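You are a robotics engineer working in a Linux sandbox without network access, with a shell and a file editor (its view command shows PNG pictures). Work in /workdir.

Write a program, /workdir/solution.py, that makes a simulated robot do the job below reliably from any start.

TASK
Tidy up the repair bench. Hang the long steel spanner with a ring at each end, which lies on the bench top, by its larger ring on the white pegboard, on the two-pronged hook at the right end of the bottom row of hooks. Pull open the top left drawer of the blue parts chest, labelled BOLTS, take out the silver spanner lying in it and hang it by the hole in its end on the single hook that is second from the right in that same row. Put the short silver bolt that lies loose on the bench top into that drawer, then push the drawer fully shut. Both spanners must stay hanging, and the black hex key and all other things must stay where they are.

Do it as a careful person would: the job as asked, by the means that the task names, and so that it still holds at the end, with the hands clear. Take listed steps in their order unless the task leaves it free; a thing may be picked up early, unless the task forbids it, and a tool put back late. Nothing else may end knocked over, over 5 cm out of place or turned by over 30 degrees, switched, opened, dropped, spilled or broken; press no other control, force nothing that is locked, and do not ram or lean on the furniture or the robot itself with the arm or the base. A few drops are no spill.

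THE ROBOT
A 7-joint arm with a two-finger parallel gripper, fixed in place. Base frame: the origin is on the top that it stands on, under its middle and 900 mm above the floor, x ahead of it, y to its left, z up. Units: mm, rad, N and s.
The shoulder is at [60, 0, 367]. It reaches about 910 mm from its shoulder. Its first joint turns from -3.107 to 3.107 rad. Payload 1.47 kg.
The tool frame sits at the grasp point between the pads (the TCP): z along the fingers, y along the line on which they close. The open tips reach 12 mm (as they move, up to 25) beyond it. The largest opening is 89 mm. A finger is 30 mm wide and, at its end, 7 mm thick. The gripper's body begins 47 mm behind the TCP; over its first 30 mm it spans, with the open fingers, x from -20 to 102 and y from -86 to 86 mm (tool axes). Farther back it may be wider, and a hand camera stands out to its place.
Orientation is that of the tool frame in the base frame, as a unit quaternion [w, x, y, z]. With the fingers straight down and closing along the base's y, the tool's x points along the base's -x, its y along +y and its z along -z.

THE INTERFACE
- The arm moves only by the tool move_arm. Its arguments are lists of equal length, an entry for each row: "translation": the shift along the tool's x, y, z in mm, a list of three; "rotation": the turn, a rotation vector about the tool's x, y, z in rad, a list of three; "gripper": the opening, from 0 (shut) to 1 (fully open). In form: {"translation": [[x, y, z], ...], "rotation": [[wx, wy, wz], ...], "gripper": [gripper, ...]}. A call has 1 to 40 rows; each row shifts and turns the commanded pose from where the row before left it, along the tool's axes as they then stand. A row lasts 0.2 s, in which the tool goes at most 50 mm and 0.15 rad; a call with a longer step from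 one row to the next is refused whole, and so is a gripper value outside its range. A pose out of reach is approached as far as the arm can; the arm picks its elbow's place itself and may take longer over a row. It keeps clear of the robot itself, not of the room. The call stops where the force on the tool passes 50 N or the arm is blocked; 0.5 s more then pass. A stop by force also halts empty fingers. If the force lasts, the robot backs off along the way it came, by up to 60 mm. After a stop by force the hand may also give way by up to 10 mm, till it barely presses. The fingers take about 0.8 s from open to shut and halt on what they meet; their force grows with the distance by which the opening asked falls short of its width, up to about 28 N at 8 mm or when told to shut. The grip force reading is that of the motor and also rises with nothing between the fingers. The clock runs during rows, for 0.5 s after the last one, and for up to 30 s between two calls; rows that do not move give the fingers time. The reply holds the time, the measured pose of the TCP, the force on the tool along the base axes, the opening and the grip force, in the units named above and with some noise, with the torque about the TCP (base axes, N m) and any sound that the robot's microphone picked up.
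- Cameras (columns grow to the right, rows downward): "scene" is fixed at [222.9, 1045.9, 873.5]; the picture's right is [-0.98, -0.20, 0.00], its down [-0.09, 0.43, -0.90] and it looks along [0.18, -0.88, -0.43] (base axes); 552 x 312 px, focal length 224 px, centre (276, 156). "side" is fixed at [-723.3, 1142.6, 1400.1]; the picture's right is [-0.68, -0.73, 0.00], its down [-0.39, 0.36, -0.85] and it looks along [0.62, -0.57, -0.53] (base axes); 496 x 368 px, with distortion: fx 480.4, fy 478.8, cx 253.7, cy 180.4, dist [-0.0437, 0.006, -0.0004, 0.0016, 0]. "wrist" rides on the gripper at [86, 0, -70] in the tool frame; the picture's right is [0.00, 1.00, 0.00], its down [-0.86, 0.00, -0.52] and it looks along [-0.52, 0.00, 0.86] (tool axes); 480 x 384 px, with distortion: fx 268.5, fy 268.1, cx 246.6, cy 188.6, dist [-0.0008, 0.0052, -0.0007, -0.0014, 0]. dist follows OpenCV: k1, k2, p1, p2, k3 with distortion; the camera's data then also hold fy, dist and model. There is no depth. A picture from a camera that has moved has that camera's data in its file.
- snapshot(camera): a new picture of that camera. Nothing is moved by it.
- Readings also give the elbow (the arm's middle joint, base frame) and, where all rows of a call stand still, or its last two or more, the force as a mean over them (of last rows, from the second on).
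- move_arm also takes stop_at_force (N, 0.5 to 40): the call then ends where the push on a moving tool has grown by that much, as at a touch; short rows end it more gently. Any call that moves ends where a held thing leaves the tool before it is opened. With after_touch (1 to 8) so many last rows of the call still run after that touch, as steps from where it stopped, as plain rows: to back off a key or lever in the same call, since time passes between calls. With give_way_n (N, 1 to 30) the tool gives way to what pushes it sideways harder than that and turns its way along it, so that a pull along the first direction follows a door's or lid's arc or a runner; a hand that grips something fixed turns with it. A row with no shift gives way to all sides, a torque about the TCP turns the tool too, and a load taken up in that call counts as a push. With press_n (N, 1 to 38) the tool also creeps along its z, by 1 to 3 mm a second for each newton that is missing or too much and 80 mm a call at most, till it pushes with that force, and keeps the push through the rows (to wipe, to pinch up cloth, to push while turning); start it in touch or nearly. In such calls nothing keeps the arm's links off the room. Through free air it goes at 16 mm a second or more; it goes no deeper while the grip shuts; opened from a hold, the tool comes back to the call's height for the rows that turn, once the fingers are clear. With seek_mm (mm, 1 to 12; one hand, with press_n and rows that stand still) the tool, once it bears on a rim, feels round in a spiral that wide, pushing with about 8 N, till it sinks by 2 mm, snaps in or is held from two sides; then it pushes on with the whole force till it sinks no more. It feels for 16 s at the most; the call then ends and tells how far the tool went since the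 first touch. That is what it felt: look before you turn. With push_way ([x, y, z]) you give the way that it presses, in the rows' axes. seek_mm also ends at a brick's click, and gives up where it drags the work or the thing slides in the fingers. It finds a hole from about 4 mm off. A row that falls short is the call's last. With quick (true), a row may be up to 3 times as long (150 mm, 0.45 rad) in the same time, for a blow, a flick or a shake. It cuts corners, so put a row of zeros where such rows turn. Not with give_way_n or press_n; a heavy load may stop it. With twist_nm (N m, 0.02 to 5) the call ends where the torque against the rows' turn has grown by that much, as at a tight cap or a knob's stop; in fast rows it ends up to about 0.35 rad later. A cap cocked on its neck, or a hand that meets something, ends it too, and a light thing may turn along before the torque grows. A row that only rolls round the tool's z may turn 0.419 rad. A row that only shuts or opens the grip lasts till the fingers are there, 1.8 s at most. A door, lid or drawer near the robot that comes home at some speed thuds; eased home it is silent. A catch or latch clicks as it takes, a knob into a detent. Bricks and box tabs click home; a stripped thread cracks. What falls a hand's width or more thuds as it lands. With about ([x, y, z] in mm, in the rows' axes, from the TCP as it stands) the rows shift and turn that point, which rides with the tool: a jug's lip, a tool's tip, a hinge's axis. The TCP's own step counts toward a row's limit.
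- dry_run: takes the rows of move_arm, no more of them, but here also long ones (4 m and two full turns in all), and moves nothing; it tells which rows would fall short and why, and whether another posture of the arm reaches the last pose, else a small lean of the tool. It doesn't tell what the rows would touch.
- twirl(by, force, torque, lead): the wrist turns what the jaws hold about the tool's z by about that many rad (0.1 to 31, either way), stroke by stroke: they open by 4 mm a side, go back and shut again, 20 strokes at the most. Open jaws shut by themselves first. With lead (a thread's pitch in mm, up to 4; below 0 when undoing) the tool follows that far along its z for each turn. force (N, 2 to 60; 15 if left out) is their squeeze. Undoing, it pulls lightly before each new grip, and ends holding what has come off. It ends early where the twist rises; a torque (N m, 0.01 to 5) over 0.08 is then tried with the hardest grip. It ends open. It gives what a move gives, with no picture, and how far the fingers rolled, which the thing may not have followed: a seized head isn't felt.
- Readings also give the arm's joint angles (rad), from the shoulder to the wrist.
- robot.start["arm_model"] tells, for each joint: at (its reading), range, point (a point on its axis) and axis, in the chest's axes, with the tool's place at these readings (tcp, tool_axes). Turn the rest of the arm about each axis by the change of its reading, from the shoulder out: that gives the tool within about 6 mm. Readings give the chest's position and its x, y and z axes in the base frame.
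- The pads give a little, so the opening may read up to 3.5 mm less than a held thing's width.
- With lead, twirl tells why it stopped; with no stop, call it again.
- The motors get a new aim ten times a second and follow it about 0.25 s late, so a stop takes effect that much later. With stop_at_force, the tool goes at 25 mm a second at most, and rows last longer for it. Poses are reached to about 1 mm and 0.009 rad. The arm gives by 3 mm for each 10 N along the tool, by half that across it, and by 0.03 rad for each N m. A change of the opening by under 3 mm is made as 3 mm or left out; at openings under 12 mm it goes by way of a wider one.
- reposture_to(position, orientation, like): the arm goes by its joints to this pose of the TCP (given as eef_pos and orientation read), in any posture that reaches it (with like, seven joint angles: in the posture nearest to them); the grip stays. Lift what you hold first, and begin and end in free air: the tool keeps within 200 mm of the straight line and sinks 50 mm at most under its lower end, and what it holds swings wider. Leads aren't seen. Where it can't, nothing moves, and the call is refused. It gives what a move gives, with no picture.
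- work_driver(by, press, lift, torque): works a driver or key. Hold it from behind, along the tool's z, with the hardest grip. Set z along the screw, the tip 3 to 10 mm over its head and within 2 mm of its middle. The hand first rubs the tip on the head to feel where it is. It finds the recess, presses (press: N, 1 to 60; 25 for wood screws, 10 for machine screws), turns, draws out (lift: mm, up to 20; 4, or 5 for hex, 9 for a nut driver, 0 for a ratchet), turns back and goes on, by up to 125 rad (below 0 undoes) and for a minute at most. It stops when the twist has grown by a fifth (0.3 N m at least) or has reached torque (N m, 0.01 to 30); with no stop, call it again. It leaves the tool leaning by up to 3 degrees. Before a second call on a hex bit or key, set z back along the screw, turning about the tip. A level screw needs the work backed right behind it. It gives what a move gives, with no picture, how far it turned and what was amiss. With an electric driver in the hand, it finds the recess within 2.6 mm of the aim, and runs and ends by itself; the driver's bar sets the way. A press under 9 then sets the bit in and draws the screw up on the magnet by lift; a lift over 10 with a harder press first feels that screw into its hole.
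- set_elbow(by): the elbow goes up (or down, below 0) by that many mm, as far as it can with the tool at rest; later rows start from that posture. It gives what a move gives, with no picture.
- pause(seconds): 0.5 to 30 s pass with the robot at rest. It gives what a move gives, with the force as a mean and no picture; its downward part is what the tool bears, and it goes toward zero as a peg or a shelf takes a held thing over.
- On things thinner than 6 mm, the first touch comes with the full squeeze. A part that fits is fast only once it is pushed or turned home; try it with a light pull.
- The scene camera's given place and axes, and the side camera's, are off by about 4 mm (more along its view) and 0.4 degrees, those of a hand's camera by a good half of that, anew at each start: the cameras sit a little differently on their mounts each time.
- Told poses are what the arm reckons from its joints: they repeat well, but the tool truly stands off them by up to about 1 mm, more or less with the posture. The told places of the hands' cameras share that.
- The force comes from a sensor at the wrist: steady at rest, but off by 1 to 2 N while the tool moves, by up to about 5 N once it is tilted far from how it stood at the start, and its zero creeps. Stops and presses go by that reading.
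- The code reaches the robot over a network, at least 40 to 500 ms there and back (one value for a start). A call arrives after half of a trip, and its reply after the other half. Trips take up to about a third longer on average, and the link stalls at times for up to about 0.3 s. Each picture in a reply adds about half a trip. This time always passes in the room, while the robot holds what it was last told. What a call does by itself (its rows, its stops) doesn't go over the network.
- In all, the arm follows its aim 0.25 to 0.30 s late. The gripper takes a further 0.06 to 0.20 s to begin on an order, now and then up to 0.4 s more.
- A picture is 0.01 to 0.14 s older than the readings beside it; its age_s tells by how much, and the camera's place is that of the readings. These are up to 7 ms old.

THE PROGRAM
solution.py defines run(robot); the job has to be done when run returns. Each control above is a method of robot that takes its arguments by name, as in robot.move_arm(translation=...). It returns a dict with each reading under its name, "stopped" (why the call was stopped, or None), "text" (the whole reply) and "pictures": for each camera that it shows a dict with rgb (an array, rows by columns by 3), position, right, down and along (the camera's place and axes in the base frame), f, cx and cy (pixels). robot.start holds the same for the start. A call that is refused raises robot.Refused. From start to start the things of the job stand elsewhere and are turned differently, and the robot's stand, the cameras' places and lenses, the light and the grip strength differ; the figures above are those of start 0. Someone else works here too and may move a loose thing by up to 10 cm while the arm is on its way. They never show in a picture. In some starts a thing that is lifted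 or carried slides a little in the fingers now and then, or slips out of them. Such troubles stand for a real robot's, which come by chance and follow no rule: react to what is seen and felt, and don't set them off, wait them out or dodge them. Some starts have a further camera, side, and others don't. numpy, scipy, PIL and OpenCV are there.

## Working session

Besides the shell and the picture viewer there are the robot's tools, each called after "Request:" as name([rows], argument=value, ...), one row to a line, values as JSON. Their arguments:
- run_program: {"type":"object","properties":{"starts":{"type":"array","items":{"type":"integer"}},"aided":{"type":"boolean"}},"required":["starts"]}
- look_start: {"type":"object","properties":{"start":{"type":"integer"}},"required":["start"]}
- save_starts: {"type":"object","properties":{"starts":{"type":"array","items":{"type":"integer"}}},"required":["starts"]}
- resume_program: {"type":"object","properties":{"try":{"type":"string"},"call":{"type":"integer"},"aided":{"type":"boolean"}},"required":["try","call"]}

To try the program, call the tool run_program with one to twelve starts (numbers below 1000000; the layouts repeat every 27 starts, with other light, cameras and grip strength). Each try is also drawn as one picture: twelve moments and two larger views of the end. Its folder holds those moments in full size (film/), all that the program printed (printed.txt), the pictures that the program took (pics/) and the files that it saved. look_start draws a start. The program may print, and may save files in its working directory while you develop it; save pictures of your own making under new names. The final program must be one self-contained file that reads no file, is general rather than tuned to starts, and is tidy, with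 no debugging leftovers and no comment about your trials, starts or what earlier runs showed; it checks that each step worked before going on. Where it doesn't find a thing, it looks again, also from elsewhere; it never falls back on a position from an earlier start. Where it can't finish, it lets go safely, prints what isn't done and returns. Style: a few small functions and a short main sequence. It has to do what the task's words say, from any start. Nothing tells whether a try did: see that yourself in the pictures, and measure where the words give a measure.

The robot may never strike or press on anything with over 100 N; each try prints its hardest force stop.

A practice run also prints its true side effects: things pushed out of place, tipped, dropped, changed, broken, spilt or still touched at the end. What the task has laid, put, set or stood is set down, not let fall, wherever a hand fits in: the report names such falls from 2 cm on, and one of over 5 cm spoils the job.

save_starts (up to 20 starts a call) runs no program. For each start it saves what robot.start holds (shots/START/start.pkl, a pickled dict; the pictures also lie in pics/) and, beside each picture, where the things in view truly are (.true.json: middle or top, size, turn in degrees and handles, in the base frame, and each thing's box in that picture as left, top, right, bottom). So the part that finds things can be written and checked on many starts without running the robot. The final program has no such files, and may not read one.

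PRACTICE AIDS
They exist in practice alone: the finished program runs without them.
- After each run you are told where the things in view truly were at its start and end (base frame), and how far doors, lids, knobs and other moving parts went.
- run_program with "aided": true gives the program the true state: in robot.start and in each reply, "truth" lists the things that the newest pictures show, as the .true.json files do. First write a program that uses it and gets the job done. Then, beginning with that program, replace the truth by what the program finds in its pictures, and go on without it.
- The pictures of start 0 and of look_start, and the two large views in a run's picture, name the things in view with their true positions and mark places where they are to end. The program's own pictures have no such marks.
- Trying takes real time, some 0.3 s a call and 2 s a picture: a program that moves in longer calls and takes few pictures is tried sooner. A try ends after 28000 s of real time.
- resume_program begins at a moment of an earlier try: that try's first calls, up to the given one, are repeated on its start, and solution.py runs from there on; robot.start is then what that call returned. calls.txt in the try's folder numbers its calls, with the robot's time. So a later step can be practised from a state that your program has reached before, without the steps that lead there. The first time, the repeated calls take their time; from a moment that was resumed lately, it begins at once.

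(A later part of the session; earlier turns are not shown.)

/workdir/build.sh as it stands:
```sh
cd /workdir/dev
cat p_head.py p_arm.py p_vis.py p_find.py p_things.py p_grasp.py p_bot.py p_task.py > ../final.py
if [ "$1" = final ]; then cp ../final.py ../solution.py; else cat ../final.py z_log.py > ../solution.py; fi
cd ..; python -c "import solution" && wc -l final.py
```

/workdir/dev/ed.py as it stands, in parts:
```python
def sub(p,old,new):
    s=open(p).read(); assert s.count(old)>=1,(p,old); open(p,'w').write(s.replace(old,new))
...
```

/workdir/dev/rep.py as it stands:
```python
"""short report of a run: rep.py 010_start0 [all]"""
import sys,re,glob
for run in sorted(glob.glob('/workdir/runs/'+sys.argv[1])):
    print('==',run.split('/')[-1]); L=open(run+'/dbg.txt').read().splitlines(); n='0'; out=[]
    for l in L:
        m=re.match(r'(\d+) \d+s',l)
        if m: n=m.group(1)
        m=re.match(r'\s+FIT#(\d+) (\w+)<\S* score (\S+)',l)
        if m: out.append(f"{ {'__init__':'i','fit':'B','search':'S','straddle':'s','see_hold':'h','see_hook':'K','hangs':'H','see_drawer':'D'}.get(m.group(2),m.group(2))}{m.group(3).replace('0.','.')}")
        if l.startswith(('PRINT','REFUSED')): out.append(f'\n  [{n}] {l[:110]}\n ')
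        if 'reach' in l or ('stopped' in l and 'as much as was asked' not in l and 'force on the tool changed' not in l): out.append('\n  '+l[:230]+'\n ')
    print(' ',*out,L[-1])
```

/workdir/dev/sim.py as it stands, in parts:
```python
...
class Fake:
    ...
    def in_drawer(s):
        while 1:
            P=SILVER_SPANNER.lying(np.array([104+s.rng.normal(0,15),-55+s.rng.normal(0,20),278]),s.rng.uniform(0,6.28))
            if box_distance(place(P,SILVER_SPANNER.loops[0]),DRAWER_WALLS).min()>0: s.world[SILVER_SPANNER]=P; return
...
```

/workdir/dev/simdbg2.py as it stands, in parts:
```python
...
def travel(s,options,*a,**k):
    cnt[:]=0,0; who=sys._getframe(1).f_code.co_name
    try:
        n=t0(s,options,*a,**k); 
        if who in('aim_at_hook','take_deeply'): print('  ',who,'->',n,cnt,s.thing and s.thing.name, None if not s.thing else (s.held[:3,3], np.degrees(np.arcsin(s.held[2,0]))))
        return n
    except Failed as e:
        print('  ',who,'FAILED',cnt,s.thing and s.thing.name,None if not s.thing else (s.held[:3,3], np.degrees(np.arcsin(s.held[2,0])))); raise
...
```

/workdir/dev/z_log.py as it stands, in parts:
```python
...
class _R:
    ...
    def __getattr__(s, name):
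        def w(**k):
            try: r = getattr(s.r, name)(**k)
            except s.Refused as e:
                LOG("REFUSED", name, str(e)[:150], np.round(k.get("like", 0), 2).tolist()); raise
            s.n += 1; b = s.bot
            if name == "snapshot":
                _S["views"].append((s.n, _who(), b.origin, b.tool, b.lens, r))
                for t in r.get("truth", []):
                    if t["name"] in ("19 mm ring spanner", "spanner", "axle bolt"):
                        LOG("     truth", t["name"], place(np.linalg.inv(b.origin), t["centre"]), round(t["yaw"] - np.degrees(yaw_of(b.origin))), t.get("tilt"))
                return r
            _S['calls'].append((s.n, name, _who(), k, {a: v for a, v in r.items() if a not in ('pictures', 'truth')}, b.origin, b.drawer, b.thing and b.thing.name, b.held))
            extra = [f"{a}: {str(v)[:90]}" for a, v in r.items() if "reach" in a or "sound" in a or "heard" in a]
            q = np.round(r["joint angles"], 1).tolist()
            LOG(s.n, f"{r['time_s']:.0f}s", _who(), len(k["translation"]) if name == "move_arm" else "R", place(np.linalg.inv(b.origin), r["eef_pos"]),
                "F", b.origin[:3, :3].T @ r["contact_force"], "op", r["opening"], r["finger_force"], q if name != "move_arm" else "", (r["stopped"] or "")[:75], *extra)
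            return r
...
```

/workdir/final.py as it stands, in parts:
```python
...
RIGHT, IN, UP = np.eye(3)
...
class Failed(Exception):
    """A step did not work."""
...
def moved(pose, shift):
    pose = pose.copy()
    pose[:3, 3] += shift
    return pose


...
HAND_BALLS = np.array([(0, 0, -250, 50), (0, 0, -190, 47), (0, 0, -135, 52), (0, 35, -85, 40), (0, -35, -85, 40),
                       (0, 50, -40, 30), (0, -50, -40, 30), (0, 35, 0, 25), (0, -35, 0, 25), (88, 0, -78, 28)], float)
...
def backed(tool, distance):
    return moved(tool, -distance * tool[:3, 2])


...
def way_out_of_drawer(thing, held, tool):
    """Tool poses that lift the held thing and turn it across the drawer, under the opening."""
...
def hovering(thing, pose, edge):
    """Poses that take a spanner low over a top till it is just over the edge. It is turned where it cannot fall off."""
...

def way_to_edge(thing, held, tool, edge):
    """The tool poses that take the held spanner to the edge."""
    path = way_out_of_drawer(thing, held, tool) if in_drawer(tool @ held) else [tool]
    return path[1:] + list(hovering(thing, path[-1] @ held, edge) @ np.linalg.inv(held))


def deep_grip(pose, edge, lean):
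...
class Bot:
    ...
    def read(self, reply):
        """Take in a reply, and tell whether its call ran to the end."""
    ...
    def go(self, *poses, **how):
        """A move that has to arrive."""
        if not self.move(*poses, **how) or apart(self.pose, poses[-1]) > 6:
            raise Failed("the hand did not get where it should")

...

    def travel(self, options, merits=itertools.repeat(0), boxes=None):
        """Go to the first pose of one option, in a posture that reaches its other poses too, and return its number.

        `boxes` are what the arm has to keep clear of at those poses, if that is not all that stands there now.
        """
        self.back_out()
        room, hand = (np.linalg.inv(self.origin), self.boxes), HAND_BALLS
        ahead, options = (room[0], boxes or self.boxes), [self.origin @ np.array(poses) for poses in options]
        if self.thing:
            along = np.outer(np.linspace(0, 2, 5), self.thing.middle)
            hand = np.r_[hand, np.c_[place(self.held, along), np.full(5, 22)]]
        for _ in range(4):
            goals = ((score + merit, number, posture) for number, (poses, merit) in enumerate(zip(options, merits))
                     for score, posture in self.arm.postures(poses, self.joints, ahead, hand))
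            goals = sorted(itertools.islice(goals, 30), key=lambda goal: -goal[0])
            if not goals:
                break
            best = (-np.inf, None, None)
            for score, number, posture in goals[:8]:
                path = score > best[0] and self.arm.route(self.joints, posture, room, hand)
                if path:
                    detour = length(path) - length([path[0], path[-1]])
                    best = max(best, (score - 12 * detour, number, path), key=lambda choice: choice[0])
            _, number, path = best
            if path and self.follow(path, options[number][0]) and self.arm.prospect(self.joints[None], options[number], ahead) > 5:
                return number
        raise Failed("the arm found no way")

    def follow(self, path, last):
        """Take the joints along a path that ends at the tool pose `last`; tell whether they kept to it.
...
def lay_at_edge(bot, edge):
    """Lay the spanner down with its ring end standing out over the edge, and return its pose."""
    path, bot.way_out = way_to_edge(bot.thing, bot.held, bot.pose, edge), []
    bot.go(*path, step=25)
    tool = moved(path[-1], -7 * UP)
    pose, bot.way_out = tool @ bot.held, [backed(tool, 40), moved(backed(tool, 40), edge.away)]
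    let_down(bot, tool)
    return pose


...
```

```bash
cd /workdir && cat dev/ed.py && python - <<'E'
exec(open('/workdir/dev/ed.py').read())
sub(B,'''    def travel(self, options, merits=itertools.repeat(0), boxes=None):''','''    def travel(self, options, merits=0, boxes=None):''')
sub(B,'''        room, hand = (np.linalg.inv(self.origin), self.boxes), HAND_BALLS
''','''        room, hand, merits = (np.linalg.inv(self.origin), self.boxes), HAND_BALLS, np.zeros(len(options)) + merits
''')
sub(B,'''                return number
        raise Failed("the arm found no way")''','''                return number
            if path:
                merits[number] -= 20
        raise Failed("the arm found no way")''')
sub(G,'''def way_to_edge(thing, held, tool, edge):
    """The tool poses that take the held spanner to the edge."""
    path = way_out_of_drawer(thing, held, tool) if in_drawer(tool @ held) else [tool]
    return path[1:] + list(hovering(thing, path[-1] @ held, edge) @ np.linalg.inv(held))
''','''def way_to_edge(thing, held, tool, edge):
    """The tool poses that take the held spanner to the edge, and then two that take the hand to free air."""
    path = way_out_of_drawer(thing, held, tool) if in_drawer(tool @ held) else [tool]
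    path = path[1:] + list(hovering(thing, path[-1] @ held, edge) @ np.linalg.inv(held))
    return path + [backed(path[-1], 35), moved(backed(path[-1], 35), edge.away)]
''')
sub(K,'''    path, bot.way_out = way_to_edge(bot.thing, bot.held, bot.pose, edge), []
    bot.go(*path, step=25)
    tool = moved(path[-1], -7 * UP)
    pose, bot.way_out = tool @ bot.held, [backed(tool, 40), moved(backed(tool, 40), edge.away)]
''','''    *path, above, away = way_to_edge(bot.thing, bot.held, bot.pose, edge)
    bot.way_out = []
    bot.go(*path, step=25)
    tool = moved(path[-1], -7 * UP)
    pose, bot.way_out = tool @ bot.held, [above, away]
''')
E
sh build.sh; cat > dev/simsbg.sh <<'E'
export OMP_NUM_THREADS=1 OPENBLAS_NUM_THREADS=1; cd /workdir
timeout 3000 python dev/sim.py "list($1)[0::2]" $2 $3 > /tmp/s0.txt 2>&1 &
timeout 3000 python dev/sim.py "list($1)[1::2]" $2 $3 > /tmp/s1.txt 2>&1; wait
cat /tmp/s0.txt /tmp/s1.txt | sed 's/<<lambda>//g; s/; put the bolt.*drawer calls/ calls/; s/\.0//g' | sort -n | cut -c1-${4:-260}
E
sh dev/simsbg.sh '[0,3,16,21,2,9,1,20,4,5]' 0 0
```

```text
def sub(p,old,new):
    s=open(p).read(); assert s.count(old)>=1,(p,old); open(p,'w').write(s.replace(old,new))
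def block(p,a,b,new):
    s=open(p).read(); i=s.index(a); j=s.index(b,i) if b else len(s); open(p,'w').write(s[:i]+new+s[j:])
H,A,V,F,T,G,B,K,Z=['/workdir/dev/'+n+'.py' for n in 'p_head p_arm p_vis p_find p_things p_grasp p_bot p_task z_log'.split()]
1247 final.py
0 0 base [419, -230] OK calls 131 rep 25 t 280 cpu 30 clr (18, 'box 3 ball 17', 'move<take_deeply<hang')
1 0 base [-331, -281] OK calls 129 rep 31 t 278 cpu 119 clr (13, 'box stand ball 7', 'follow<travel<head_for<pick_up') the arm found no way @travel<head_for<set_down<stow_boltx2
2 0 base [-532, -181] OK calls 126 rep 22 t 259 cpu 34 clr (18, 'box 3 ball 17', 'move<take_deeply<hang')
3 0 base [419, -231] OK calls 132 rep 32 t 278 cpu 36 clr (18, 'box 3 ball 17', 'move<go<back_out<travel')
4 0 base [-331, -280] OK calls 114 rep 20 t 246 cpu 30 clr (18, 'box 3 ball 17', 'move<take_deeply<hang')
5 0 base [419, -230] OK calls 131 rep 22 t 280 cpu 34 clr (17, 'box 3 ball 13', 'move<go<back_out<travel')
9 0 base [-331, -281] OK calls 142 rep 30 t 300 cpu 65 clr (18, 'box 3 ball 17', 'move<go<back_out<take_deeply') rakex1
16 0 base [419, -231] OK calls 131 rep 25 t 278 cpu 35 clr (18, 'box 3 ball 17', 'move<take_deeply<hang')
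20 0 base [419, -231] OK calls 120 rep 29 t 255 cpu 27 clr (16, 'box 3 ball 13', 'move<go<back_out<travel')
21 0 base [-331, -280] OK calls 113 rep 20 t 243 cpu 39 clr (11, 'box 6 ball 15', 'move<go<back_out<travel')
```

```bash
cd /workdir && python - <<'E'
exec(open('/workdir/dev/ed.py').read())
sub(Z,'''            s.n += 1; b = s.bot
''','''            s.n += 1; b = s.bot
            if s.n > 520: raise RuntimeError("too many calls")
''')
E
sh build.sh; (sh dev/simsbg.sh 'range(27)' 1 1 > /tmp/sim11.txt 2>&1 &)
```

```text
1247 final.py
```

Request:
run_program(starts=[21,20,0,9], aided=true)

```text
start 21: the program ran to its end; ended at 812 s after 254 calls; force stops 0; side effects: none; picture: runs/015_start21/film.png
truly, at the start (base frame, mm): 19 mm ring spanner middle [268.0, -156.0, 3.0], turned -45.0 degrees; bottom right pegboard hook top [558.0, 37.0, 723.0], turned -45.0 degrees; bolts drawer middle [562.0, -53.0, 297.0], slid to 0.0 (shut 0.0, open 120.0); bottom third pegboard hook top [383.0, 222.0, 723.0], turned -45.0 degrees; axle bolt middle [222.0, -93.0, 9.0], turned -21.0 degrees; inner tube box middle [445.0, 162.0, 588.0], turned -45.0 degrees; brake pads box middle [360.0, 247.0, 558.0], turned -45.0 degrees; 13 mm ring spanner middle [563.0, 42.0, 854.0], turned -45.0 degrees; 15 mm ring spanner middle [437.0, 168.0, 848.0], turned -45.0 degrees; caps drawer middle [562.0, -53.0, 207.0], slid to 0.0 (shut 0.0, open 120.0); nuts drawer middle [700.0, -191.0, 297.0], slid to 0.0 (shut 0.0, open 120.0)
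truly, at the end (base frame, mm): 19 mm ring spanner middle [550.0, 42.0, 634.0], turned 138.0 degrees; bottom right pegboard hook top [558.0, 37.0, 723.0], turned -45.0 degrees; bolts drawer middle [562.0, -53.0, 297.0], slid to 0.0 (shut 0.0, open 120.0); spanner middle [371.0, 207.0, 641.0], turned -115.0 degrees; bottom third pegboard hook top [383.0, 222.0, 723.0], turned -45.0 degrees; axle bolt middle [539.0, -75.0, 289.0], turned -136.0 degrees; caps drawer middle [562.0, -53.0, 207.0], slid to 0.0 (shut 0.0, open 120.0); nuts drawer middle [700.0, -191.0, 297.0], slid to 0.0 (shut 0.0, open 120.0); links drawer middle [700.0, -191.0, 207.0], slid to 0.0 (shut 0.0, open 120.0); spokes drawer middle [562.0, -53.0, 117.0], slid to 0.0 (shut 0.0, open 120.0); pads drawer middle [700.0, -191.0, 117.0], slid to 0.0 (shut 0.0, open 120.0); stem spacer middle [541.0, -74.0, 16.0], turned 63.0 degrees; spacers drawer middle [562.0, -53.0, 28.0], slid to 0.0 (shut 0.0, open 120.0); stem spacer middle [506.0, -39.0, 16.0], turned 30.0 degrees; stem spacer middle [576.0, -110.0, 16.0], turned 60.0 degrees; inner tube box middle [445.0, 162.0, 588.0], turned -45.0 degrees
truly, parts that move: bolts drawer slides from 0 (shut) to 120 (open) mm: 0 at the start, 0 to 120 on the way, 0 at the end; caps drawer slides from 0 (shut) to 120 (open) mm: 0 at the start, 0 to 0 on the way, 0 at the end; nuts drawer slides from 0 (shut) to 120 (open) mm: 0 at the start, 0 to 0 on the way, 0 at the end; spokes drawer slides from 0 (shut) to 120 (open) mm: 0 at the start, 0 to 0 on the way, 0 at the end; spacers drawer slides from 0 (shut) to 120 (open) mm: 0 at the start, 0 to 0 on the way, 0 at the end; links drawer slides from 0 (shut) to 120 (open) mm: 0 at the start, 0 to 0 on the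 way, 0 at the end; pads drawer slides from 0 (shut) to 120 (open) mm: 0 at the start, 0 to 0 on the way, 0 at the end; bearings drawer slides from 0 (shut) to 120 (open) mm: 0 at the start, 0 to 0 on the way, 0 at the end
Trouble: the silver spanner caught on the hook
Trouble: the silver spanner caught on the hook
Trouble: the silver spanner caught on the hook
Trouble: the arm found no way
Trouble: the silver spanner slipped out of the fingers
The bench is tidy.

start 20: the program ran to its end; ended at 371 s after 146 calls; force stops 0; side effects: none; picture: runs/015_start20/film.png
truly, at the start (base frame, mm): 19 mm ring spanner middle [450.0, -29.0, 3.0], turned 180.0 degrees; bottom right pegboard hook top [382.0, -371.0, 723.0], turned -180.0 degrees; bolts drawer middle [315.0, -310.0, 297.0], slid to 0.0 (shut 0.0, open 120.0); spanner middle [336.0, -314.0, 284.0], turned -122.0 degrees; bottom third pegboard hook top [636.0, -378.0, 723.0], turned -180.0 degrees; axle bolt middle [592.0, 0.0, 9.0], turned 122.0 degrees; bolts drawer top [315.0, -290.0, 278.0], turned -180.0 degrees
truly, at the end (base frame, mm): 19 mm ring spanner middle [372.0, -370.0, 634.0], turned -1.0 degrees; bottom right pegboard hook top [382.0, -371.0, 723.0], turned -180.0 degrees; bolts drawer middle [315.0, -310.0, 297.0], slid to 0.0 (shut 0.0, open 120.0); spanner middle [635.0, -356.0, 642.0], turned 97.0 degrees; bottom third pegboard hook top [636.0, -378.0, 723.0], turned -180.0 degrees; axle bolt middle [316.0, -291.0, 289.0], turned 89.0 degrees; caps drawer middle [315.0, -310.0, 207.0], slid to 0.0 (shut 0.0, open 120.0); nuts drawer middle [120.0, -310.0, 297.0], slid to 0.0 (shut 0.0, open 120.0); links drawer middle [120.0, -310.0, 207.0],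 slid to 0.0 (shut 0.0, open 120.0); spokes drawer middle [315.0, -310.0, 117.0], slid to 0.0 (shut 0.0, open 120.0); pads drawer middle [120.0, -310.0, 117.0], slid to 0.0 (shut 0.0, open 120.0); stem spacer middle [315.0, -280.0, 16.0], turned -72.0 degrees; spacers drawer middle [315.0, -310.0, 28.0], slid to 0.0 (shut 0.0, open 120.0); stem spacer middle [365.0, -280.0, 16.0], turned -105.0 degrees; stem spacer middle [265.0, -280.0, 16.0], turned -75.0 degrees; inner tube box middle [550.0, -379.0, 588.0], turned -180.0 degrees
truly, parts that move: bolts drawer slides from 0 (shut) to 120 (open) mm: 0 at the start, 0 to 120 on the way, 0 at the end; caps drawer slides from 0 (shut) to 120 (open) mm: 0 at the start, 0 to 0 on the way, 0 at the end; spokes drawer slides from 0 (shut) to 120 (open) mm: 0 at the start, 0 to 0 on the way, 0 at the end; spacers drawer slides from 0 (shut) to 120 (open) mm: 0 at the start, 0 to 0 on the way, 0 at the end; pads drawer slides from 0 (shut) to 120 (open) mm: 0 at the start, 0 to 0 on the way, 0 at the end; links drawer slides from 0 (shut) to 120 (open) mm: 0 at the start, 0 to 0 on the way, 0 at the end; bearings drawer slides from 0 (shut) to 120 (open) mm: 0 at the start, 0 to 0 on the way, 0 at the end; nuts drawer slides from 0 (shut) to 120 (open) mm: 0 at the start, 0 to 0 on the way, 0 at the end
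The bench is tidy.

start 0: the program ran to its end; ended at 637 s after 218 calls; force stops 0; side effects: none; picture: runs/015_start0/film.png
truly, at the start (base frame, mm): 19 mm ring spanner middle [339.0, 298.0, 3.0], turned -135.0 degrees; bottom right pegboard hook top [532.0, 8.0, 723.0], turned -135.0 degrees; bolts drawer middle [442.0, 4.0, 297.0], slid to 0.0 (shut 0.0, open 120.0); bottom third pegboard hook top [717.0, 182.0, 723.0], turned -135.0 degrees; axle bolt middle [369.0, 429.0, 9.0], turned 95.0 degrees; inner tube box middle [657.0, 121.0, 588.0], turned -135.0 degrees; 13 mm ring spanner middle [537.0, 3.0, 854.0], turned -135.0 degrees; nuts drawer middle [304.0, -134.0, 297.0], slid to 0.0 (shut 0.0, open 120.0); caps drawer middle [442.0, 4.0, 207.0], slid to 0.0 (shut 0.0, open 120.0); 15 mm ring spanner middle [663.0, 129.0, 848.0], turned -135.0 degrees; brake pads box middle [742.0, 206.0, 558.0], turned -135.0 degrees; links drawer middle [304.0, -134.0, 207.0], slid to 0.0 (shut 0.0, open 120.0)
truly, at the end (base frame, mm): 19 mm ring spanner middle [524.0, 2.0, 633.0], turned 47.0 degrees; bottom right pegboard hook top [532.0, 8.0, 723.0], turned -135.0 degrees; bolts drawer middle [442.0, 4.0, 297.0], slid to 0.1 (shut 0.0, open 120.0); spanner middle [703.0, 196.0, 641.0], turned 142.0 degrees; bottom third pegboard hook top [717.0, 182.0, 723.0], turned -135.0 degrees; axle bolt middle [427.0, 16.0, 289.0], turned 105.0 degrees; caps drawer middle [442.0, 4.0, 207.0], slid to 0.0 (shut 0.0, open 120.0); nuts drawer middle [304.0, -134.0, 297.0], slid to 0.0 (shut 0.0, open 120.0); links drawer middle [304.0, -134.0, 207.0], slid to 0.0 (shut 0.0, open 120.0); spokes drawer middle [442.0, 4.0, 117.0], slid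 to 0.0 (shut 0.0, open 120.0); pads drawer middle [304.0, -134.0, 117.0], slid to 0.0 (shut 0.0, open 120.0); stem spacer middle [421.0, 25.0, 16.0], turned -27.0 degrees; spacers drawer middle [442.0, 4.0, 28.0], slid to 0.0 (shut 0.0, open 120.0); stem spacer middle [385.0, -11.0, 16.0], turned -30.0 degrees; stem spacer middle [456.0, 60.0, 16.0], turned -60.0 degrees; inner tube box middle [657.0, 121.0, 588.0], turned -135.0 degrees
truly, parts that move: bolts drawer slides from 0 (shut) to 120 (open) mm: 0 at the start, 0 to 120 on the way, 0.1 at the end; nuts drawer slides from 0 (shut) to 120 (open) mm: 0 at the start, 0 to 0 on the way, 0 at the end; caps drawer slides from 0 (shut) to 120 (open) mm: 0 at the start, 0 to 0 on the way, 0 at the end; links drawer slides from 0 (shut) to 120 (open) mm: 0 at the start, 0 to 0 on the way, 0 at the end; spokes drawer slides from 0 (shut) to 120 (open) mm: 0 at the start, 0 to 0 on the way, 0 at the end; spacers drawer slides from 0 (shut) to 120 (open) mm: 0 at the start, 0 to 0 on the way, 0 at the end; pads drawer slides from 0 (shut) to 120 (open) mm: 0 at the start, 0 to 0 on the way, 0 at the end; bearings drawer slides from 0 (shut) to 120 (open) mm: 0 at the start, 0 to 0 on the way, 0 at the end
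Trouble: the ring spanner slipped out of the fingers
Trouble: the ring spanner slipped out of the fingers
The bench is tidy.

start 9: the program ran to its end; ended at 460 s after 181 calls; force stops 0; side effects: none; picture: runs/015_start9/film.png
truly, at the start (base frame, mm): 19 mm ring spanner middle [79.0, -300.0, 3.0], turned -90.0 degrees; bottom right pegboard hook top [421.0, -368.0, 723.0], turned -90.0 degrees; bolts drawer middle [360.0, -435.0, 297.0], slid to 0.0 (shut 0.0, open 120.0); bottom third pegboard hook top [428.0, -114.0, 723.0], turned -90.0 degrees; axle bolt middle [230.0, -197.0, 9.0], turned -70.0 degrees; 10 mm ring spanner middle [428.0, 114.0, 662.0], turned -90.0 degrees; brake pads box middle [429.0, -80.0, 558.0], turned -90.0 degrees; patches box middle [429.0, 200.0, 541.0], turned -90.0 degrees; inner tube box middle [429.0, -200.0, 588.0], turned -90.0 degrees; 17 mm ring spanner middle [421.0, 190.0, 842.0], turned -90.0 degrees; 15 mm ring spanner middle [428.0, -191.0, 848.0], turned -90.0 degrees
truly, at the end (base frame, mm): 19 mm ring spanner middle [422.0, -359.0, 634.0], turned 87.0 degrees; bottom right pegboard hook top [421.0, -368.0, 723.0], turned -90.0 degrees; bolts drawer middle [360.0, -435.0, 297.0], slid to 0.0 (shut 0.0, open 120.0); spanner middle [409.0, -114.0, 642.0], turned 178.0 degrees; bottom third pegboard hook top [428.0, -114.0, 723.0], turned -90.0 degrees; axle bolt middle [341.0, -435.0, 289.0], turned 180.0 degrees; caps drawer middle [360.0, -435.0, 207.0], slid to 0.0 (shut 0.0, open 120.0); nuts drawer middle [360.0, -630.0, 297.0], slid to 0.0 (shut 0.0, open 120.0); links drawer middle [360.0, -630.0, 207.0], slid to 0.0 (shut 0.0, open 120.0); spokes drawer middle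 [360.0, -435.0, 117.0], slid to 0.0 (shut 0.0, open 120.0); pads drawer middle [360.0, -630.0, 117.0], slid to 0.0 (shut 0.0, open 120.0); stem spacer middle [330.0, -435.0, 16.0], turned 18.0 degrees; spacers drawer middle [360.0, -435.0, 28.0], slid to 0.0 (shut 0.0, open 120.0); stem spacer middle [330.0, -385.0, 16.0], turned -15.0 degrees; stem spacer middle [330.0, -485.0, 16.0], turned 15.0 degrees; inner tube box middle [429.0, -200.0, 588.0], turned -90.0 degrees
truly, parts that move: bolts drawer slides from 0 (shut) to 120 (open) mm: 0 at the start, 0 to 120 on the way, 0 at the end; caps drawer slides from 0 (shut) to 120 (open) mm: 0 at the start, 0 to 0 on the way, 0 at the end; spokes drawer slides from 0 (shut) to 120 (open) mm: 0 at the start, 0 to 0 on the way, 0 at the end; nuts drawer slides from 0 (shut) to 120 (open) mm: 0 at the start, 0 to 0 on the way, 0 at the end; spacers drawer slides from 0 (shut) to 120 (open) mm: 0 at the start, 0 to 0 on the way, 0 at the end; links drawer slides from 0 (shut) to 120 (open) mm: 0 at the start, 0 to 0 on the way, 0 at the end; pads drawer slides from 0 (shut) to 120 (open) mm: 0 at the start, 0 to 0 on the way, 0 at the end; bearings drawer slides from 0 (shut) to 120 (open) mm: 0 at the start, 0 to 0 on the way, 0 at the end
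The bench is tidy.
```

```bash
cd /workdir; python dev/rep.py '015_*' | tr -s '\n ' ' ' | sed 's/==/\n==/g' | cut -c1-2500; echo; python dev/t_holds.py '015_*' | cut -c1-150; cat /tmp/sim11.txt
```

```text
== 015_start0 i1.48 B.46 B.37 S.66 S.63 s.66 s.65 see_again.61 see_again.54 26 82s move<go 11 [ -29.2 -373.3 68.7] F [-0.4 -0.8 -0.4] op 0.0 20.2 stopped in row 4: the held thing left the tool; the commanded pose is now t [26] PRINT Trouble: the ring spanner slipped out of the fingers S.60 S.60 s.62 s.59 see_again.63 see_again.56 [57] PRINT Trouble: the ring spanner slipped out of the fingers S.66 S.63 s.65 s.63 see_again.62 see_again.55 h1.02 h1.02 h1.01 h.94 h.94 h.94 K.44 h.88 h.89 h.89 K.44 H1.01 D.80 D.61 D.56 S.83 S.46 s.63 s.43 S.93 S.52 s.78 s.49 see_again.72 see_again.72 h.46 h.43 h.46 h.57 h.58 h.59 K.61 h.89 h.91 h.89 K.49 H.58 S.73 S.53 s.83 s.54 see_again.63 S.62 S.37 D.57 D.81 D.62 [217] PRINT The bench is tidy. cpu 91.050700863 
== 015_start20 i1.33 B.36 B.30 S.64 S.63 s.64 s.63 see_again.67 see_again.54 h.97 h.98 h.97 h.89 h.90 h.90 K.43 h.93 h.93 h.93 K.43 H.97 D.78 D.49 D.40 S.95 S.63 s.89 s.66 see_again.55 see_again.70 h.52 h.52 h.52 h.52 h.53 h.52 K.61 h1.01 h1.01 h1.01 K.57 H.53 S.66 S.50 s.75 s.48 see_again.59 S.60 S.43 D.40 D.79 D.48 [145] PRINT The bench is tidy. cpu 60.71925157 
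== 015_start21 i1.36 B.53 B.44 S.70 S.67 s.64 s.64 see_again.66 see_again.60 h.89 h.83 h.86 h.95 h.96 h.95 K.49 h.78 h.82 h.81 K.45 H1.03 D.79 D.46 D.35 S1.00 S.60 s.95 s.60 see_again.86 see_again.83 h.76 h.77 h.76 h.86 h.88 h.86 K.67 h.76 h.85 h.88 K.61 [101] PRINT Trouble: the silver spanner caught on the hook h.73 h.74 h.73 h.85 h.87 h.86 K.62 h.73 h.84 h.86 K.58 [111] PRINT Trouble: the silver spanner caught on the hook h.70 h.70 h.71 h.77 h.79 h.78 K.67 h.56 h.54 h.57 K.59 [122] PRINT Trouble: the silver spanner caught on the hook S.39 S.50 [138] PRINT Trouble: the arm found no way S.38 S.50 S.24 S.22 S.09 S.07 S.07 S.09 S.33 S.30 S.28 S.25 S.10 S.07 S.06 S.09 S.31 S.22 S.29 S.27 S.26 S.27 S.22 S.25 S.81 S.72 s.94 s.58 see_again.82 162 532s move<go 40 [ -45.2 -292. 170.3] F [ 0.4 -0.6 0.7] op 0.0 19.2 stopped in row 32: the held thing left the tool; the commanded pose is now heard: thud [162] PRINT Trouble: the silver spanner slipped out of the fingers S.37 S.29 S.24 S.22 S.07 S.07 S.10 S.11 S.41 S.34 S.29 S.25 S.08 S.05 S.08 S.09 S.32 S.23 S.28 S.30 S.22 S.25 S.30 S.27 S.73 S.56 s.79 s.53 see_again.86 see_again.62 h.82 h.83 h.83 h.83 h.86 h.84 K.62 h.65 h.79 h.74 K.49 H.70 S.70 S.50 s.92 s.79 see_again.77 S.67 S.50 D.40 D.80 D.42 [253] PRINT The bench is tidy. cpu 145.366511225 
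== 015_start9 i1.52 B.46 B.38 S.68 S.62 s.66 s.65 see_again.66 see_again.69 h.96 h.96 h.88 h1.03 h1.04 h1.04 K.57 h.93 h.95 h.93 K.51 H1.04 D.74 D.54 D.45 S.90 S.66 s.91 s.67 S.89 S.51 s.87 s.51 S.96 S.59 s.86 s.71 see_again.67 see_again.86 h.72 h.74 h.74 h.77 h.78 h.78 K.70 h.77 h.77 h.78 K.64 H.61 S.71 S.55 s.71 s.44 see_again.54 S.67 S.52 D.49 D.75 D.54 [180] PRINT The bench is tidy. cpu 84.410259364 

== 015_start0
  take 15 ring spanner true middle in tool [-0.1  0.7 23. ] t 47.0 grip 27.7
  take 26 ring spanner true middle in tool [-37.8  -0.3  -8.6] t 80.1 grip 27.5
  DROP 26 move<go t 81.8 g in tool [-0.4 -0.   0.9]
  take 43 ring spanner true middle in tool [ 0.5 -0.8 24.2] t 137.4 grip 28.4
  take 56 ring spanner true middle in tool [-38.7   0.   -7.7] t 174.0 grip 28.1
  DROP 57 follow<travel t 181.9 g in tool [-0.3  0.2  0.9]
  take 70 ring spanner true middle in tool [-0.4  0.1 22.8] t 216.2 grip 28.2
  take 81 ring spanner true middle in tool [-37.2   0.   -7.8] t 249.1 grip 27.8
    view 91 ring spanner true middle in tool [-39.1  -0.1  -6.2] g in tool [-0.9  0.  -0.4]
    view 93 ring spanner true middle in tool [-38.1   0.1  -6.4] g in tool [-0.9 -0.  -0.4]
    view 95 ring spanner true middle in tool [-38.4   0.5  -6.7] g in tool [-0.9  0.   0.4]
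  take 155 silver spanner true middle in tool [-1.9  0.3 23.4] t 443.8 grip 27.4
  take 166 silver spanner true middle in tool [-31.9   0.3 -12.9] t 479.6 grip 27.7
    view 170 silver spanner true middle in tool [-31.5   1.1 -13.2] g in tool [-0.7 -0.5 -0.5]
    view 172 silver spanner true middle in tool [-31.8   1.2 -13.5] g in tool [-0.7 -0.5 -0.5]
    view 174 silver spanner true middle in tool [-31.4   1.1 -12.2] g in tool [-0.9 -0.1  0.4]
  take 194 bolt true middle in tool [ 9.5  0.7 17.1] t 562.3 grip 28.2
== 015_start20
  take 16 ring spanner true middle in tool [ 0.9 -0.4 23.5] t 45.5 grip 27.8
  take 27 ring spanner true middle in tool [-37.6  -1.   -7.7] t 74.4 grip 27.9
    view 37 ring spanner true middle in tool [-37.4  -1.   -6.3] g in tool [-0.9  0.  -0.4]
    view 39 ring spanner true middle in tool [-37.1  -0.6  -6.1] g in tool [-0.9  0.1 -0.4]
    view 41 ring spanner true middle in tool [-37.8  -0.2  -5.8] g in tool [-0.9  0.1  0.3]
  take 79 silver spanner true middle in tool [ 0.6  0.9 27. ] t 193.7 grip 28.4
  take 92 silver spanner true middle in tool [-31.4   2.  -13.6] t 229.0 grip 27.7
    view 96 silver spanner true middle in tool [-31.2   0.2 -14.6] g in tool [-0.7 -0.5 -0.5]
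    view 98 silver spanner true middle in tool [-30.3   0.3 -14.6] g in tool [-0.7 -0.5 -0.6]
    view 100 silver spanner true middle in tool [-32.5  -0.  -14.5] g in tool [-0.9 -0.2  0.4]
  take 121 bolt true middle in tool [ 8.5  0.  17.9] t 304.2 grip 28.5
== 015_start21
  take 16 ring spanner true middle in tool [-0.6 -2.2 23.3] t 50.7 grip 23.2
  take 30 ring spanner true middle in tool [-38.8   0.9  -9.8] t 92.1 grip 23.3
    view 38 ring spanner true middle in tool [-41.6   1.3  -7.8] g in tool [-0.9 -0.  -0.4]
    view 40 ring spanner true middle in tool [-41.8   1.3  -7.1] g in tool [-0.9  0.  -0.4]
    view 42 ring spanner true middle in tool [-41.3   1.4  -6.3] g in tool [-0.9 -0.   0.3]
  take 78 silver spanner true middle in tool [-23.6   0.3  22.7] t 228.3 grip 23.0
  take 92 silver spanner true middle in tool [-35.9   1.1  -5.2] t 268.8 grip 22.7
    view 96 silver spanner true middle in tool [-37.1   2.9  -7.3] g in tool [-0.8 -0.5 -0.4]
    view 98 silver spanner true middle in tool [-36.2   1.8  -6.8] g in tool [-0.8 -0.4 -0.4]
    view 100 silver spanner true middle in tool [-36.5   2.6  -7.1] g in tool [-0.8 -0.1  0.6]
    view 106 silver spanner true middle in tool [-36.3   1.8  -7. ] g in tool [-0.8 -0.5 -0.4]
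    view 108 silver spanner true middle in tool [-36.5   1.7  -7.1] g in tool [-0.8 -0.4 -0.4]
    view 110 silver spanner true middle in tool [-36.1   2.6  -6.7] g in tool [-0.8 -0.2  0.6]
    view 117 silver spanner true middle in tool [-39.9   2.   -1.5] g in tool [-0.8 -0.5 -0.4]
    view 119 silver spanner true middle in tool [-39.6   2.3  -2. ] g in tool [-0.8 -0.5 -0.3]
    view 121 silver spanner true middle in tool [-39.6   2.5  -1.6] g in tool [-0.8 -0.2  0.6]
  take 162 silver spanner true middle in tool [-6.3  0.7 26.6] t 524.7 grip 23.0
  DROP 162 move<go t 532.0 g in tool [ 0.2 -0.   1. ]
  take 185 silver spanner true middle in tool [ 9.9 -0.7 22.4] t 598.5 grip 22.5
  take 199 silver spanner true middle in tool [-38.8   2.   11.9] t 642.7 grip 22.9
    view 204 silver spanner true middle in tool [-41.2   1.9  13.9] g in tool [-0.9  0.5 -0. ]
    view 206 silver spanner true middle in tool [-40.6   1.4  14.2] g in tool [-0.9  0.5 -0. ]
    view 208 silver spanner true middle in tool [-39.    0.9  14.7] g in tool [-0.5  0.2  0.9]
  take 229 bolt true middle in tool [-9.1 -0.2 17.3] t 735.2 grip 22.8
== 015_start9
  take 17 ring spanner true middle in tool [-1.2 -0.2 22.7] t 45.5 grip 28.1
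  take 33 ring spanner true middle in tool [-39.3  -0.3  -6. ] t 84.3 grip 28.2
    view 40 ring spanner true middle in tool [-37.9   0.   -5.9] g in tool [-1.  -0.  -0.3]
    view 42 ring spanner true middle in tool [-38.8   0.2  -6.1] g in tool [-1.   0.  -0.3]
    view 44 ring spanner true middle in tool [-37.8  -0.1  -5.8] g in tool [-0.9  0.   0.4]
  take 106 silver spanner true middle in tool [ 0.3 -0.7 26.1] t 259.9 grip 28.5
  take 121 silver spanner true middle in tool [-33.9   0.8  -5.5] t 297.0 grip 27.6
    view 128 silver spanner true middle in tool [-34.    1.1  -6.2] g in tool [-0.9 -0.  -0.4]
    view 130 silver spanner true middle in tool [-33.6   0.9  -5.9] g in tool [-0.9 -0.  -0.4]
    view 132 silver spanner true middle in tool [-33.7   1.2  -5.4] g in tool [-0.8 -0.   0.6]
  take 157 bolt true middle in tool [ 9.  -0.6 17.2] t 389.5 grip 27.3
```

```bash
cd /workdir && cat /tmp/s0.txt /tmp/s1.txt | sed 's/<<lambda>//g; s/\.0//g' | sort -n | cut -c1-250; grep -h HOLD runs/015_*/dbg.txt | cut -c1-120; awk '/^9[0-9] /,/^124 /' runs/015_start21/dbg.txt | grep -v truth | cut -c1-190 | head -90
```

```text
0 1 base [419, -230] OK calls 180 rep 44 t 373 cpu 49 clr (11, 'box 3 ball 13', 'move<go<lay_at_edge<hang')
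2 1 base [-532, -181] OK calls 137 rep 23 t 284 cpu 39 clr (18, 'box 3 ball 17', 'move<take_deeply<hang')
4 1 base [-331, -280] OK calls 187 rep 34 t 385 cpu 52 clr (18, 'box 3 ball 17', 'move<go<back_out<take_deeply')
6 1 base [419, -230] OK calls 218 rep 56 t 446 cpu 74 clr (12, 'box 3 ball 13', 'move<go<back_out<travel')
8 1 base [419, -230] OK calls 189 rep 62 t 387 cpu 48 clr (8, 'box 1 ball 8', 'move<touch<straddle<pick_up')
10 1 base [419, -231] OK calls 133 rep 27 t 283 cpu 35 clr (18, 'box 3 ball 17', 'move<go<back_out<travel')
12 1 base [-331, -280] OK calls 141 rep 32 t 286 cpu 50 clr (18, 'box 3 ball 17', 'move<go<back_out<take_deeply')
14 1 base [-331, -280] OK calls 149 rep 30 t 318 cpu 43 clr (18, 'box 3 ball 17', 'move<go<back_out<take_deeply')
   HOLD ring in tool [35.1 -0.2 22.4] pitch 24.4 true-believed (tool) [-1.8  0.9  4.2]
   HOLD ring in tool [35.2 -0.7 22. ] pitch 22.1 true-believed (tool) [ 0.3 -0.   1.4]
   HOLD ring in tool [35.6  0.  22.1] pitch 23.5 true-believed (tool) [-1.2 -2.6  2.9]
   HOLD ring in tool [30.6  0.3 31. ] pitch 36.4 true-believed (tool) [-1.8  2.1  0.3]
   HOLD ring in tool [29.4 -1.  30.9] pitch 37.6 true-believed (tool) [-1.9 -0.7  1.3]
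   HOLD ring in tool [29.6 -0.4 31. ] pitch 37.7 true-believed (tool) [-1.9 -2.3  2.5]
   HOLD ring in tool [36.3  0.  22.2] pitch 23.1 true-believed (tool) [-0.8 -5.   2.7]
   HOLD ring in tool [36.1 -0.4 23.3] pitch 25.0 true-believed (tool) [-1.2 -2.9  4.2]
   HOLD ring in tool [36.3 -0.1 22.7] pitch 23.8 true-believed (tool) [-1.5 -4.2  3.6]
   HOLD ring in tool [28.9  0.  30.8] pitch 37.8 true-believed (tool) [-1.   0.5  0.5]
   HOLD ring in tool [29.  -0.3 29.8] pitch 36.3 true-believed (tool) [ 1.  -1.8 -0.2]
   HOLD ring in tool [29.4 -0.1 30.2] pitch 36.7 true-believed (tool) [-2.  -1.3  0.1]
   HOLD ring in tool [34.1  0.2 20.5] pitch 23.7 true-believed (tool) [-2.9  0.3  3.7]
   HOLD ring in tool [34.   0.1 20.9] pitch 24.2 true-believed (tool) [-3.3  3.1  4.5]
   HOLD ring in tool [33.5 -0.4 21.7] pitch 26.0 true-believed (tool) [-3.4 -0.5  6.9]
   HOLD ring in tool [34.1 -0.3 23.9] pitch 24.8 true-believed (tool) [-3.2  0.3  0.2]
   HOLD ring in tool [34.   0.3 25. ] pitch 26.1 true-believed (tool) [-3.   0.3  1.1]
   HOLD ring in tool [31.2  0.6 30. ] pitch 24.9 true-believed (tool) [ 0.2  2.1 -5.6]
   HOLD ring in tool [34.3 -0.4 23.6] pitch 23.9 true-believed (tool) [-2.2 -1.6 -0.3]
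   HOLD ring in tool [34.  -0.3 24.4] pitch 25.1 true-believed (tool) [-2.7 -0.4  0.3]
   HOLD ring in tool [31.5  0.1 28.8] pitch 26.1 true-believed (tool) [-0.3  1.  -2.7]
   HOLD ring in tool [33.2  0.4 21.7] pitch 21.6 true-believed (tool) [-3.5  4.3  4.3]
   HOLD ring in tool [34.  -0.1 19.7] pitch 22.2 true-believed (tool) [-4.3  2.4  6.6]
   HOLD ring in tool [31.8  0.3 21.9] pitch 25.3 true-believed (tool) [-3.7  2.9  8.4]
   HOLD ring in tool [35.3  0.1 10.6] pitch 3.3 true-believed (tool) [-1.8 -1.9  7.5]
   HOLD ring in tool [35.6  0.2 10.3] pitch 3.3 true-believed (tool) [-1.6 -2.2  8.3]
   HOLD ring in tool [32.7  0.3 15.4] pitch 1.9 true-believed (tool) [ 3.1 -1.8  1.8]
   HOLD ring in tool [37.6  0.3 16.4] pitch 17.7 true-believed (tool) [ 0.2 -1.6  1.8]
   HOLD ring in tool [37.3  0.3 16.7] pitch 18.1 true-believed (tool) [-0.6 -2.   2. ]
   HOLD ring in tool [37.8  0.1 16.9] pitch 18.3 true-believed (tool) [-0.1  0.   2.2]
   HOLD ring in tool [34.7  0.4 26.1] pitch 26.4 true-believed (tool) [-1.6  1.2  1. ]
   HOLD ring in tool [36.4 -0.1 23.8] pitch 21.9 true-believed (tool) [-0.6 -1.  -1.8]
   HOLD ring in tool [35.   0.3 25.1] pitch 24.8 true-believed (tool) [-0.7 -1.2  0.9]
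90 267s move<take_deeply 13 [-20.4  24.6 369.5] F [-0.7 -0.9 -0.8] op 26.7 0.1  
91 269s grip<close_on 1 [-20.3  24.5 369.6] F [-0.3 -0.7 -0.5] op 12.4 22.7  
92 272s move<go 11 [-119.9  -76.3  481.9] F [-0.1 -0.5 -1.5] op 12.4 23.1  
93 278s follow<travel R [-156.8  -58.8  508.4] F [-0.4 -0.4 -1.6] op 12.4 22.6 [0.6, -1.0, -0.6, 2.2, 0.2, 1.7, -1.7] 
94 280s follow<travel R [-47.2 -33.3 471.5] F [ 0.1  0.4 -1.8] op 12.4 23.2 [-0.2, -0.7, -0.4, 2.4, 0.6, 1.4, -1.9] 
95 284s move<go 17 [-161.4   52.1  741.9] F [ 1.1 -0.1 -0.8] op 12.4 23.0  
   FIT#30 see_hold<see_hold score 0.76 at [3.  1.  9.6] yaw -2.4 d [ 0.6 -0.8 -1. ] [2.3 1.  2.3]
   FIT#31 see_hold<see_hold score 0.77 at [ 2.4  0.9 11.7] yaw -2.2 d [ 0.8 -0.7 -3.2] [ 3.  -2.2  2.2]
   FIT#32 see_hold<see_hold score 0.76 at [3.2 1.4 9. ] yaw -3.2 d [ 0.5 -1.2 -0.4] [3.  1.3 3. ]
   HOLD ring in tool [34.1 -0.3 23.9] pitch 24.8 true-believed (tool) [-3.2  0.3  0.2]
97 288s move<go 7 [-248.5   51.6  691.7] F [ 0.6  0.1 -0.9] op 12.4 23.5  
   FIT#33 see_hold<see_hold score 0.86 at [ 3.2  0.9 10. ] yaw -1.1 d [ 0.9 -0.7 -1.3] [-2.7  2.2  1.1]
   FIT#34 see_hold<see_hold score 0.88 at [ 2.4  0.7 12.4] yaw -0.7 d [ 1.2 -0.5 -3.9] [-2.1 -2.2  0.7]
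   FIT#35 see_hold<see_hold score 0.86 at [ 3.2  1.  10. ] yaw -1.5 d [ 0.8 -0.8 -1.3] [0.3 2.9 1.5]
   HOLD ring in tool [34.   0.3 25. ] pitch 26.1 true-believed (tool) [-3.   0.3  1.1]
   FIT#36 see_hook<aim_at_hook score 0.67 at [-219.5  117.9  720.3] yaw 1.4 d [-2.5 -3.5 -1.5] [0.  0.  1.4]
99 294s move<go 17 [-200.8   69.5  739.3] F [-0.3 -0.3 -1.9] op 12.4 23.0  
   FIT#37 see_hold<see_hold score 0.76 at [2.7 0.2 8.6] yaw 0.2 d [-0.1  0.  -0.3] [ 3.   2.2 -0.2]
   FIT#38 see_hold<see_hold score 0.85 at [ 0.2  0.6 15.6] yaw 0.0 d [ 0.4 -0.4 -7.7] [-0.9  1.   0.1]
   FIT#39 see_hold<see_hold score 0.88 at [4.1 1.  7.6] yaw -0.8 d [ 0.7 -0.8  1.2] [-1.8 14.6  0.9]
   HOLD ring in tool [31.2  0.6 30. ] pitch 24.9 true-believed (tool) [ 0.2  2.1 -5.6]
   FIT#40 see_hook<aim_at_hook score 0.61 at [-219.2  118.   720.4] yaw 1.4 d [0.3 0.1 0.1] [0.  0.  1.4]
101 303s move<lower_onto_hook 40 [-199.8   81.3  708.9] F [-0.4  0.6 -1.4] op 12.4 23.0  stopped in row 28: the force on the tool changed by as much as was asked; t
PRINT Trouble: the silver spanner caught on the hook
102 314s move<go 38 [-243.4   48.5  694.7] F [ 0.1 -0.3 -0.7] op 12.4 23.0  
103 320s follow<travel R [-90.9  -2.4 707.4] F [ 0.2 -0.1 -1.5] op 12.4 23.3 [0.1, -1.0, -0.4, 2.4, 1.2, 1.1, -1.8] 
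104 323s follow<travel R [-48.1 -37.5 478.4] F [-0.3 -0.3 -1.8] op 12.4 23.2 [-0.1, -0.7, -0.4, 2.4, 0.6, 1.4, -1.9] 
105 327s move<go 16 [-160.7   45.1  740.5] F [ 0.4 -0.5 -0.8] op 12.4 23.4  
   FIT#41 see_hold<see_hold score 0.73 at [3.  1.3 9.7] yaw -3.1 d [ 0.6 -1.1 -1.2] [2.5 0.1 3. ]
   FIT#42 see_hold<see_hold score 0.74 at [ 2.3  0.3 12.1] yaw -1.1 d [ 0.9 -0.2 -3.7] [ 0.6 -2.   1.1]
   FIT#43 see_hold<see_hold score 0.73 at [3.3 1.3 9. ] yaw -3.2 d [ 0.6 -1.1 -0.4] [3.  1.5 3. ]
   HOLD ring in tool [34.3 -0.4 23.6] pitch 23.9 true-believed (tool) [-2.2 -1.6 -0.3]
107 331s move<go 7 [-250.2   50.1  692.5] F [ 0.6 -0.5 -0.6] op 12.4 22.5  
   FIT#44 see_hold<see_hold score 0.85 at [3.  0.8 9.9] yaw -2.0 d [ 0.7 -0.7 -1.3] [-0.4  1.2  1.9]
   FIT#45 see_hold<see_hold score 0.87 at [ 2.4  0.6 11.7] yaw -1.5 d [ 0.8 -0.5 -3.2] [-2.  -1.6  1.4]
   FIT#46 see_hold<see_hold score 0.86 at [3.  0.9 9.9] yaw -2.0 d [ 0.7 -0.7 -1.3] [-2.3  1.6  1.9]
   HOLD ring in tool [34.  -0.3 24.4] pitch 25.1 true-believed (tool) [-2.7 -0.4  0.3]
   FIT#47 see_hook<aim_at_hook score 0.62 at [-219.4  118.5  720.4] yaw 1.4 d [-2.4 -2.9 -1.4] [0.  0.  1.4]
109 337s move<go 17 [-200.7   71.1  738.6] F [-0.1 -0.4 -2. ] op 12.4 22.9  
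   FIT#48 see_hold<see_hold score 0.73 at [ 2.4 -0.3  9.5] yaw 0.8 d [-0.1  0.5 -1.3] [ 3.   2.2 -0.6]
   FIT#49 see_hold<see_hold score 0.84 at [ 0.8  0.8 13.8] yaw -1.3 d [ 0.2 -0.6 -5.8] [2.6 2.2 1.2]
   FIT#50 see_hold<see_hold score 0.86 at [3.6 1.1 8.2] yaw -1.8 d [ 0.5 -1.   0.4] [-1.9 12.9  1.7]
   HOLD ring in tool [31.5  0.1 28.8] pitch 26.1 true-believed (tool) [-0.3  1.  -2.7]
   FIT#51 see_hook<aim_at_hook score 0.58 at [-219.4  118.3  720.4] yaw 0.5 d [-0.  -0.2 -0. ] [0.  0.  0.5]
111 347s move<lower_onto_hook 40 [-201.7   88.3  699.7] F [ 0.1 -0.4 -1.6] op 12.4 23.2  stopped in row 35: the force on the tool changed by as much as was asked; t
PRINT Trouble: the silver spanner caught on the hook
112 358s move<go 40 [-225.4   35.9  711.9] F [ 0.4 -0.4 -1.7] op 12.4 23.0  
113 360s move<go 5 [-245.2   45.8  695.3] F [ 0.9 -0.6 -1. ] op 12.4 22.8  
114 367s follow<travel R [-166.3   -1.2  727.7] F [ 0.3 -0.3 -2.1] op 12.4 22.9 [-0.0, -1.0, -0.3, 2.3, 1.1, 1.3, -1.9] 
115 370s move<follow 11 [-49.  -38.  475.8] F [-0.2 -0.4 -1.9] op 12.7 22.8  
116 375s move<go 16 [-159.8   47.9  740. ] F [-0.1 -0.5 -0.8] op 12.7 23.0  
   FIT#52 see_hold<see_hold score 0.70 at [ 1.4 -0.9  9.1] yaw 2.3 d [-1.1  1.  -1.3] [-3.  -2.2 -2. ]
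   FIT#53 see_hold<see_hold score 0.70 at [ 1.2 -0.1 10.6] yaw -0.1 d [-0.7  0.3 -2.7] [ 2.2 -2.1  0.3]
   FIT#54 see_hold<see_hold score 0.71 at [2.3 0.1 6.9] yaw -0.1 d [-1.2  0.1  1.2] [-2.  -3.2  0.1]
   HOLD ring in tool [33.2  0.4 21.7] pitch 21.6 true-believed (tool) [-3.5  4.3  4.3]
118 379s move<go 6 [-248.3   50.9  695.3] F [ 0.7 -0.4 -1. ] op 12.7 23.2  
   FIT#55 see_hold<see_hold score 0.77 at [ 2.3 -0.1  6.8] yaw 0.0 d [-1.3  0.3  1.3] [-2.3 -1.7  0.1]
   FIT#56 see_hold<see_hold score 0.79 at [ 3.1 -0.3  4.8] yaw 0.5 d [-1.3  0.5  3.4] [-3.   0.8 -0.4]
   FIT#57 see_hold<see_hold score 0.78 at [ 2.5 -0.2  6.8] yaw 0.2 d [-1.   0.4  1.3] [-2.5 -3.4 -0.2]
   HOLD ring in tool [34.  -0.1 19.7] pitch 22.2 true-believed (tool) [-4.3  2.4  6.6]
   FIT#58 see_hook<aim_at_hook score 0.67 at [-219.5  118.8  720.2] yaw 1.5 d [-2.5 -2.6 -1.6] [0.  0.  1.5]
120 385s move<go 17 [-200.3   74.2  739.1] F [-0.2 -0.6 -1.9] op 12.7 23.3  
   FIT#59 see_hold<see_hold score 0.56 at [ 0.9 -0.   7.3] yaw 0.6 d [-2.3  0.2  0.2] [-1.   1.4 -0.5]
   FIT#60 see_hold<see_hold score 0.54 at [-0.5  0.6 11.8] yaw -1.1 d [-1.8 -0.5 -4.5] [ 2.1 -2.1  1.2]
   FIT#61 see_hold<see_hold score 0.57 at [2.2 0.6 6.7] yaw -1.1 d [-1.4 -0.5  1.3] [-1.1 16.4  1. ]
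   HOLD ring in tool [31.8  0.3 21.9] pitch 25.3 true-believed (tool) [-3.7  2.9  8.4]
   FIT#62 see_hook<aim_at_hook score 0.59 at [-219.4  118.2  720.3] yaw 1.3 d [ 0.2 -0.6  0.1] [0.  0.  1.3]
122 394s move<lower_onto_hook 40 [-202.1   93.8  698.7] F [-0.5 -0.4 -2.5] op 12.7 22.8  stopped in row 34: the force on the tool changed by as much as was asked; t
PRINT Trouble: the silver spanner caught on the hook
123 405s move<go 40 [-229.    41.   709.2] F [ 0.4 -0.7 -1.7] op 12.7 23.0  
124 407s move<go 4 [-242.9   48.6  698.6] F [ 0.3 -0.4 -1.5] op 12.7 23.0  
```

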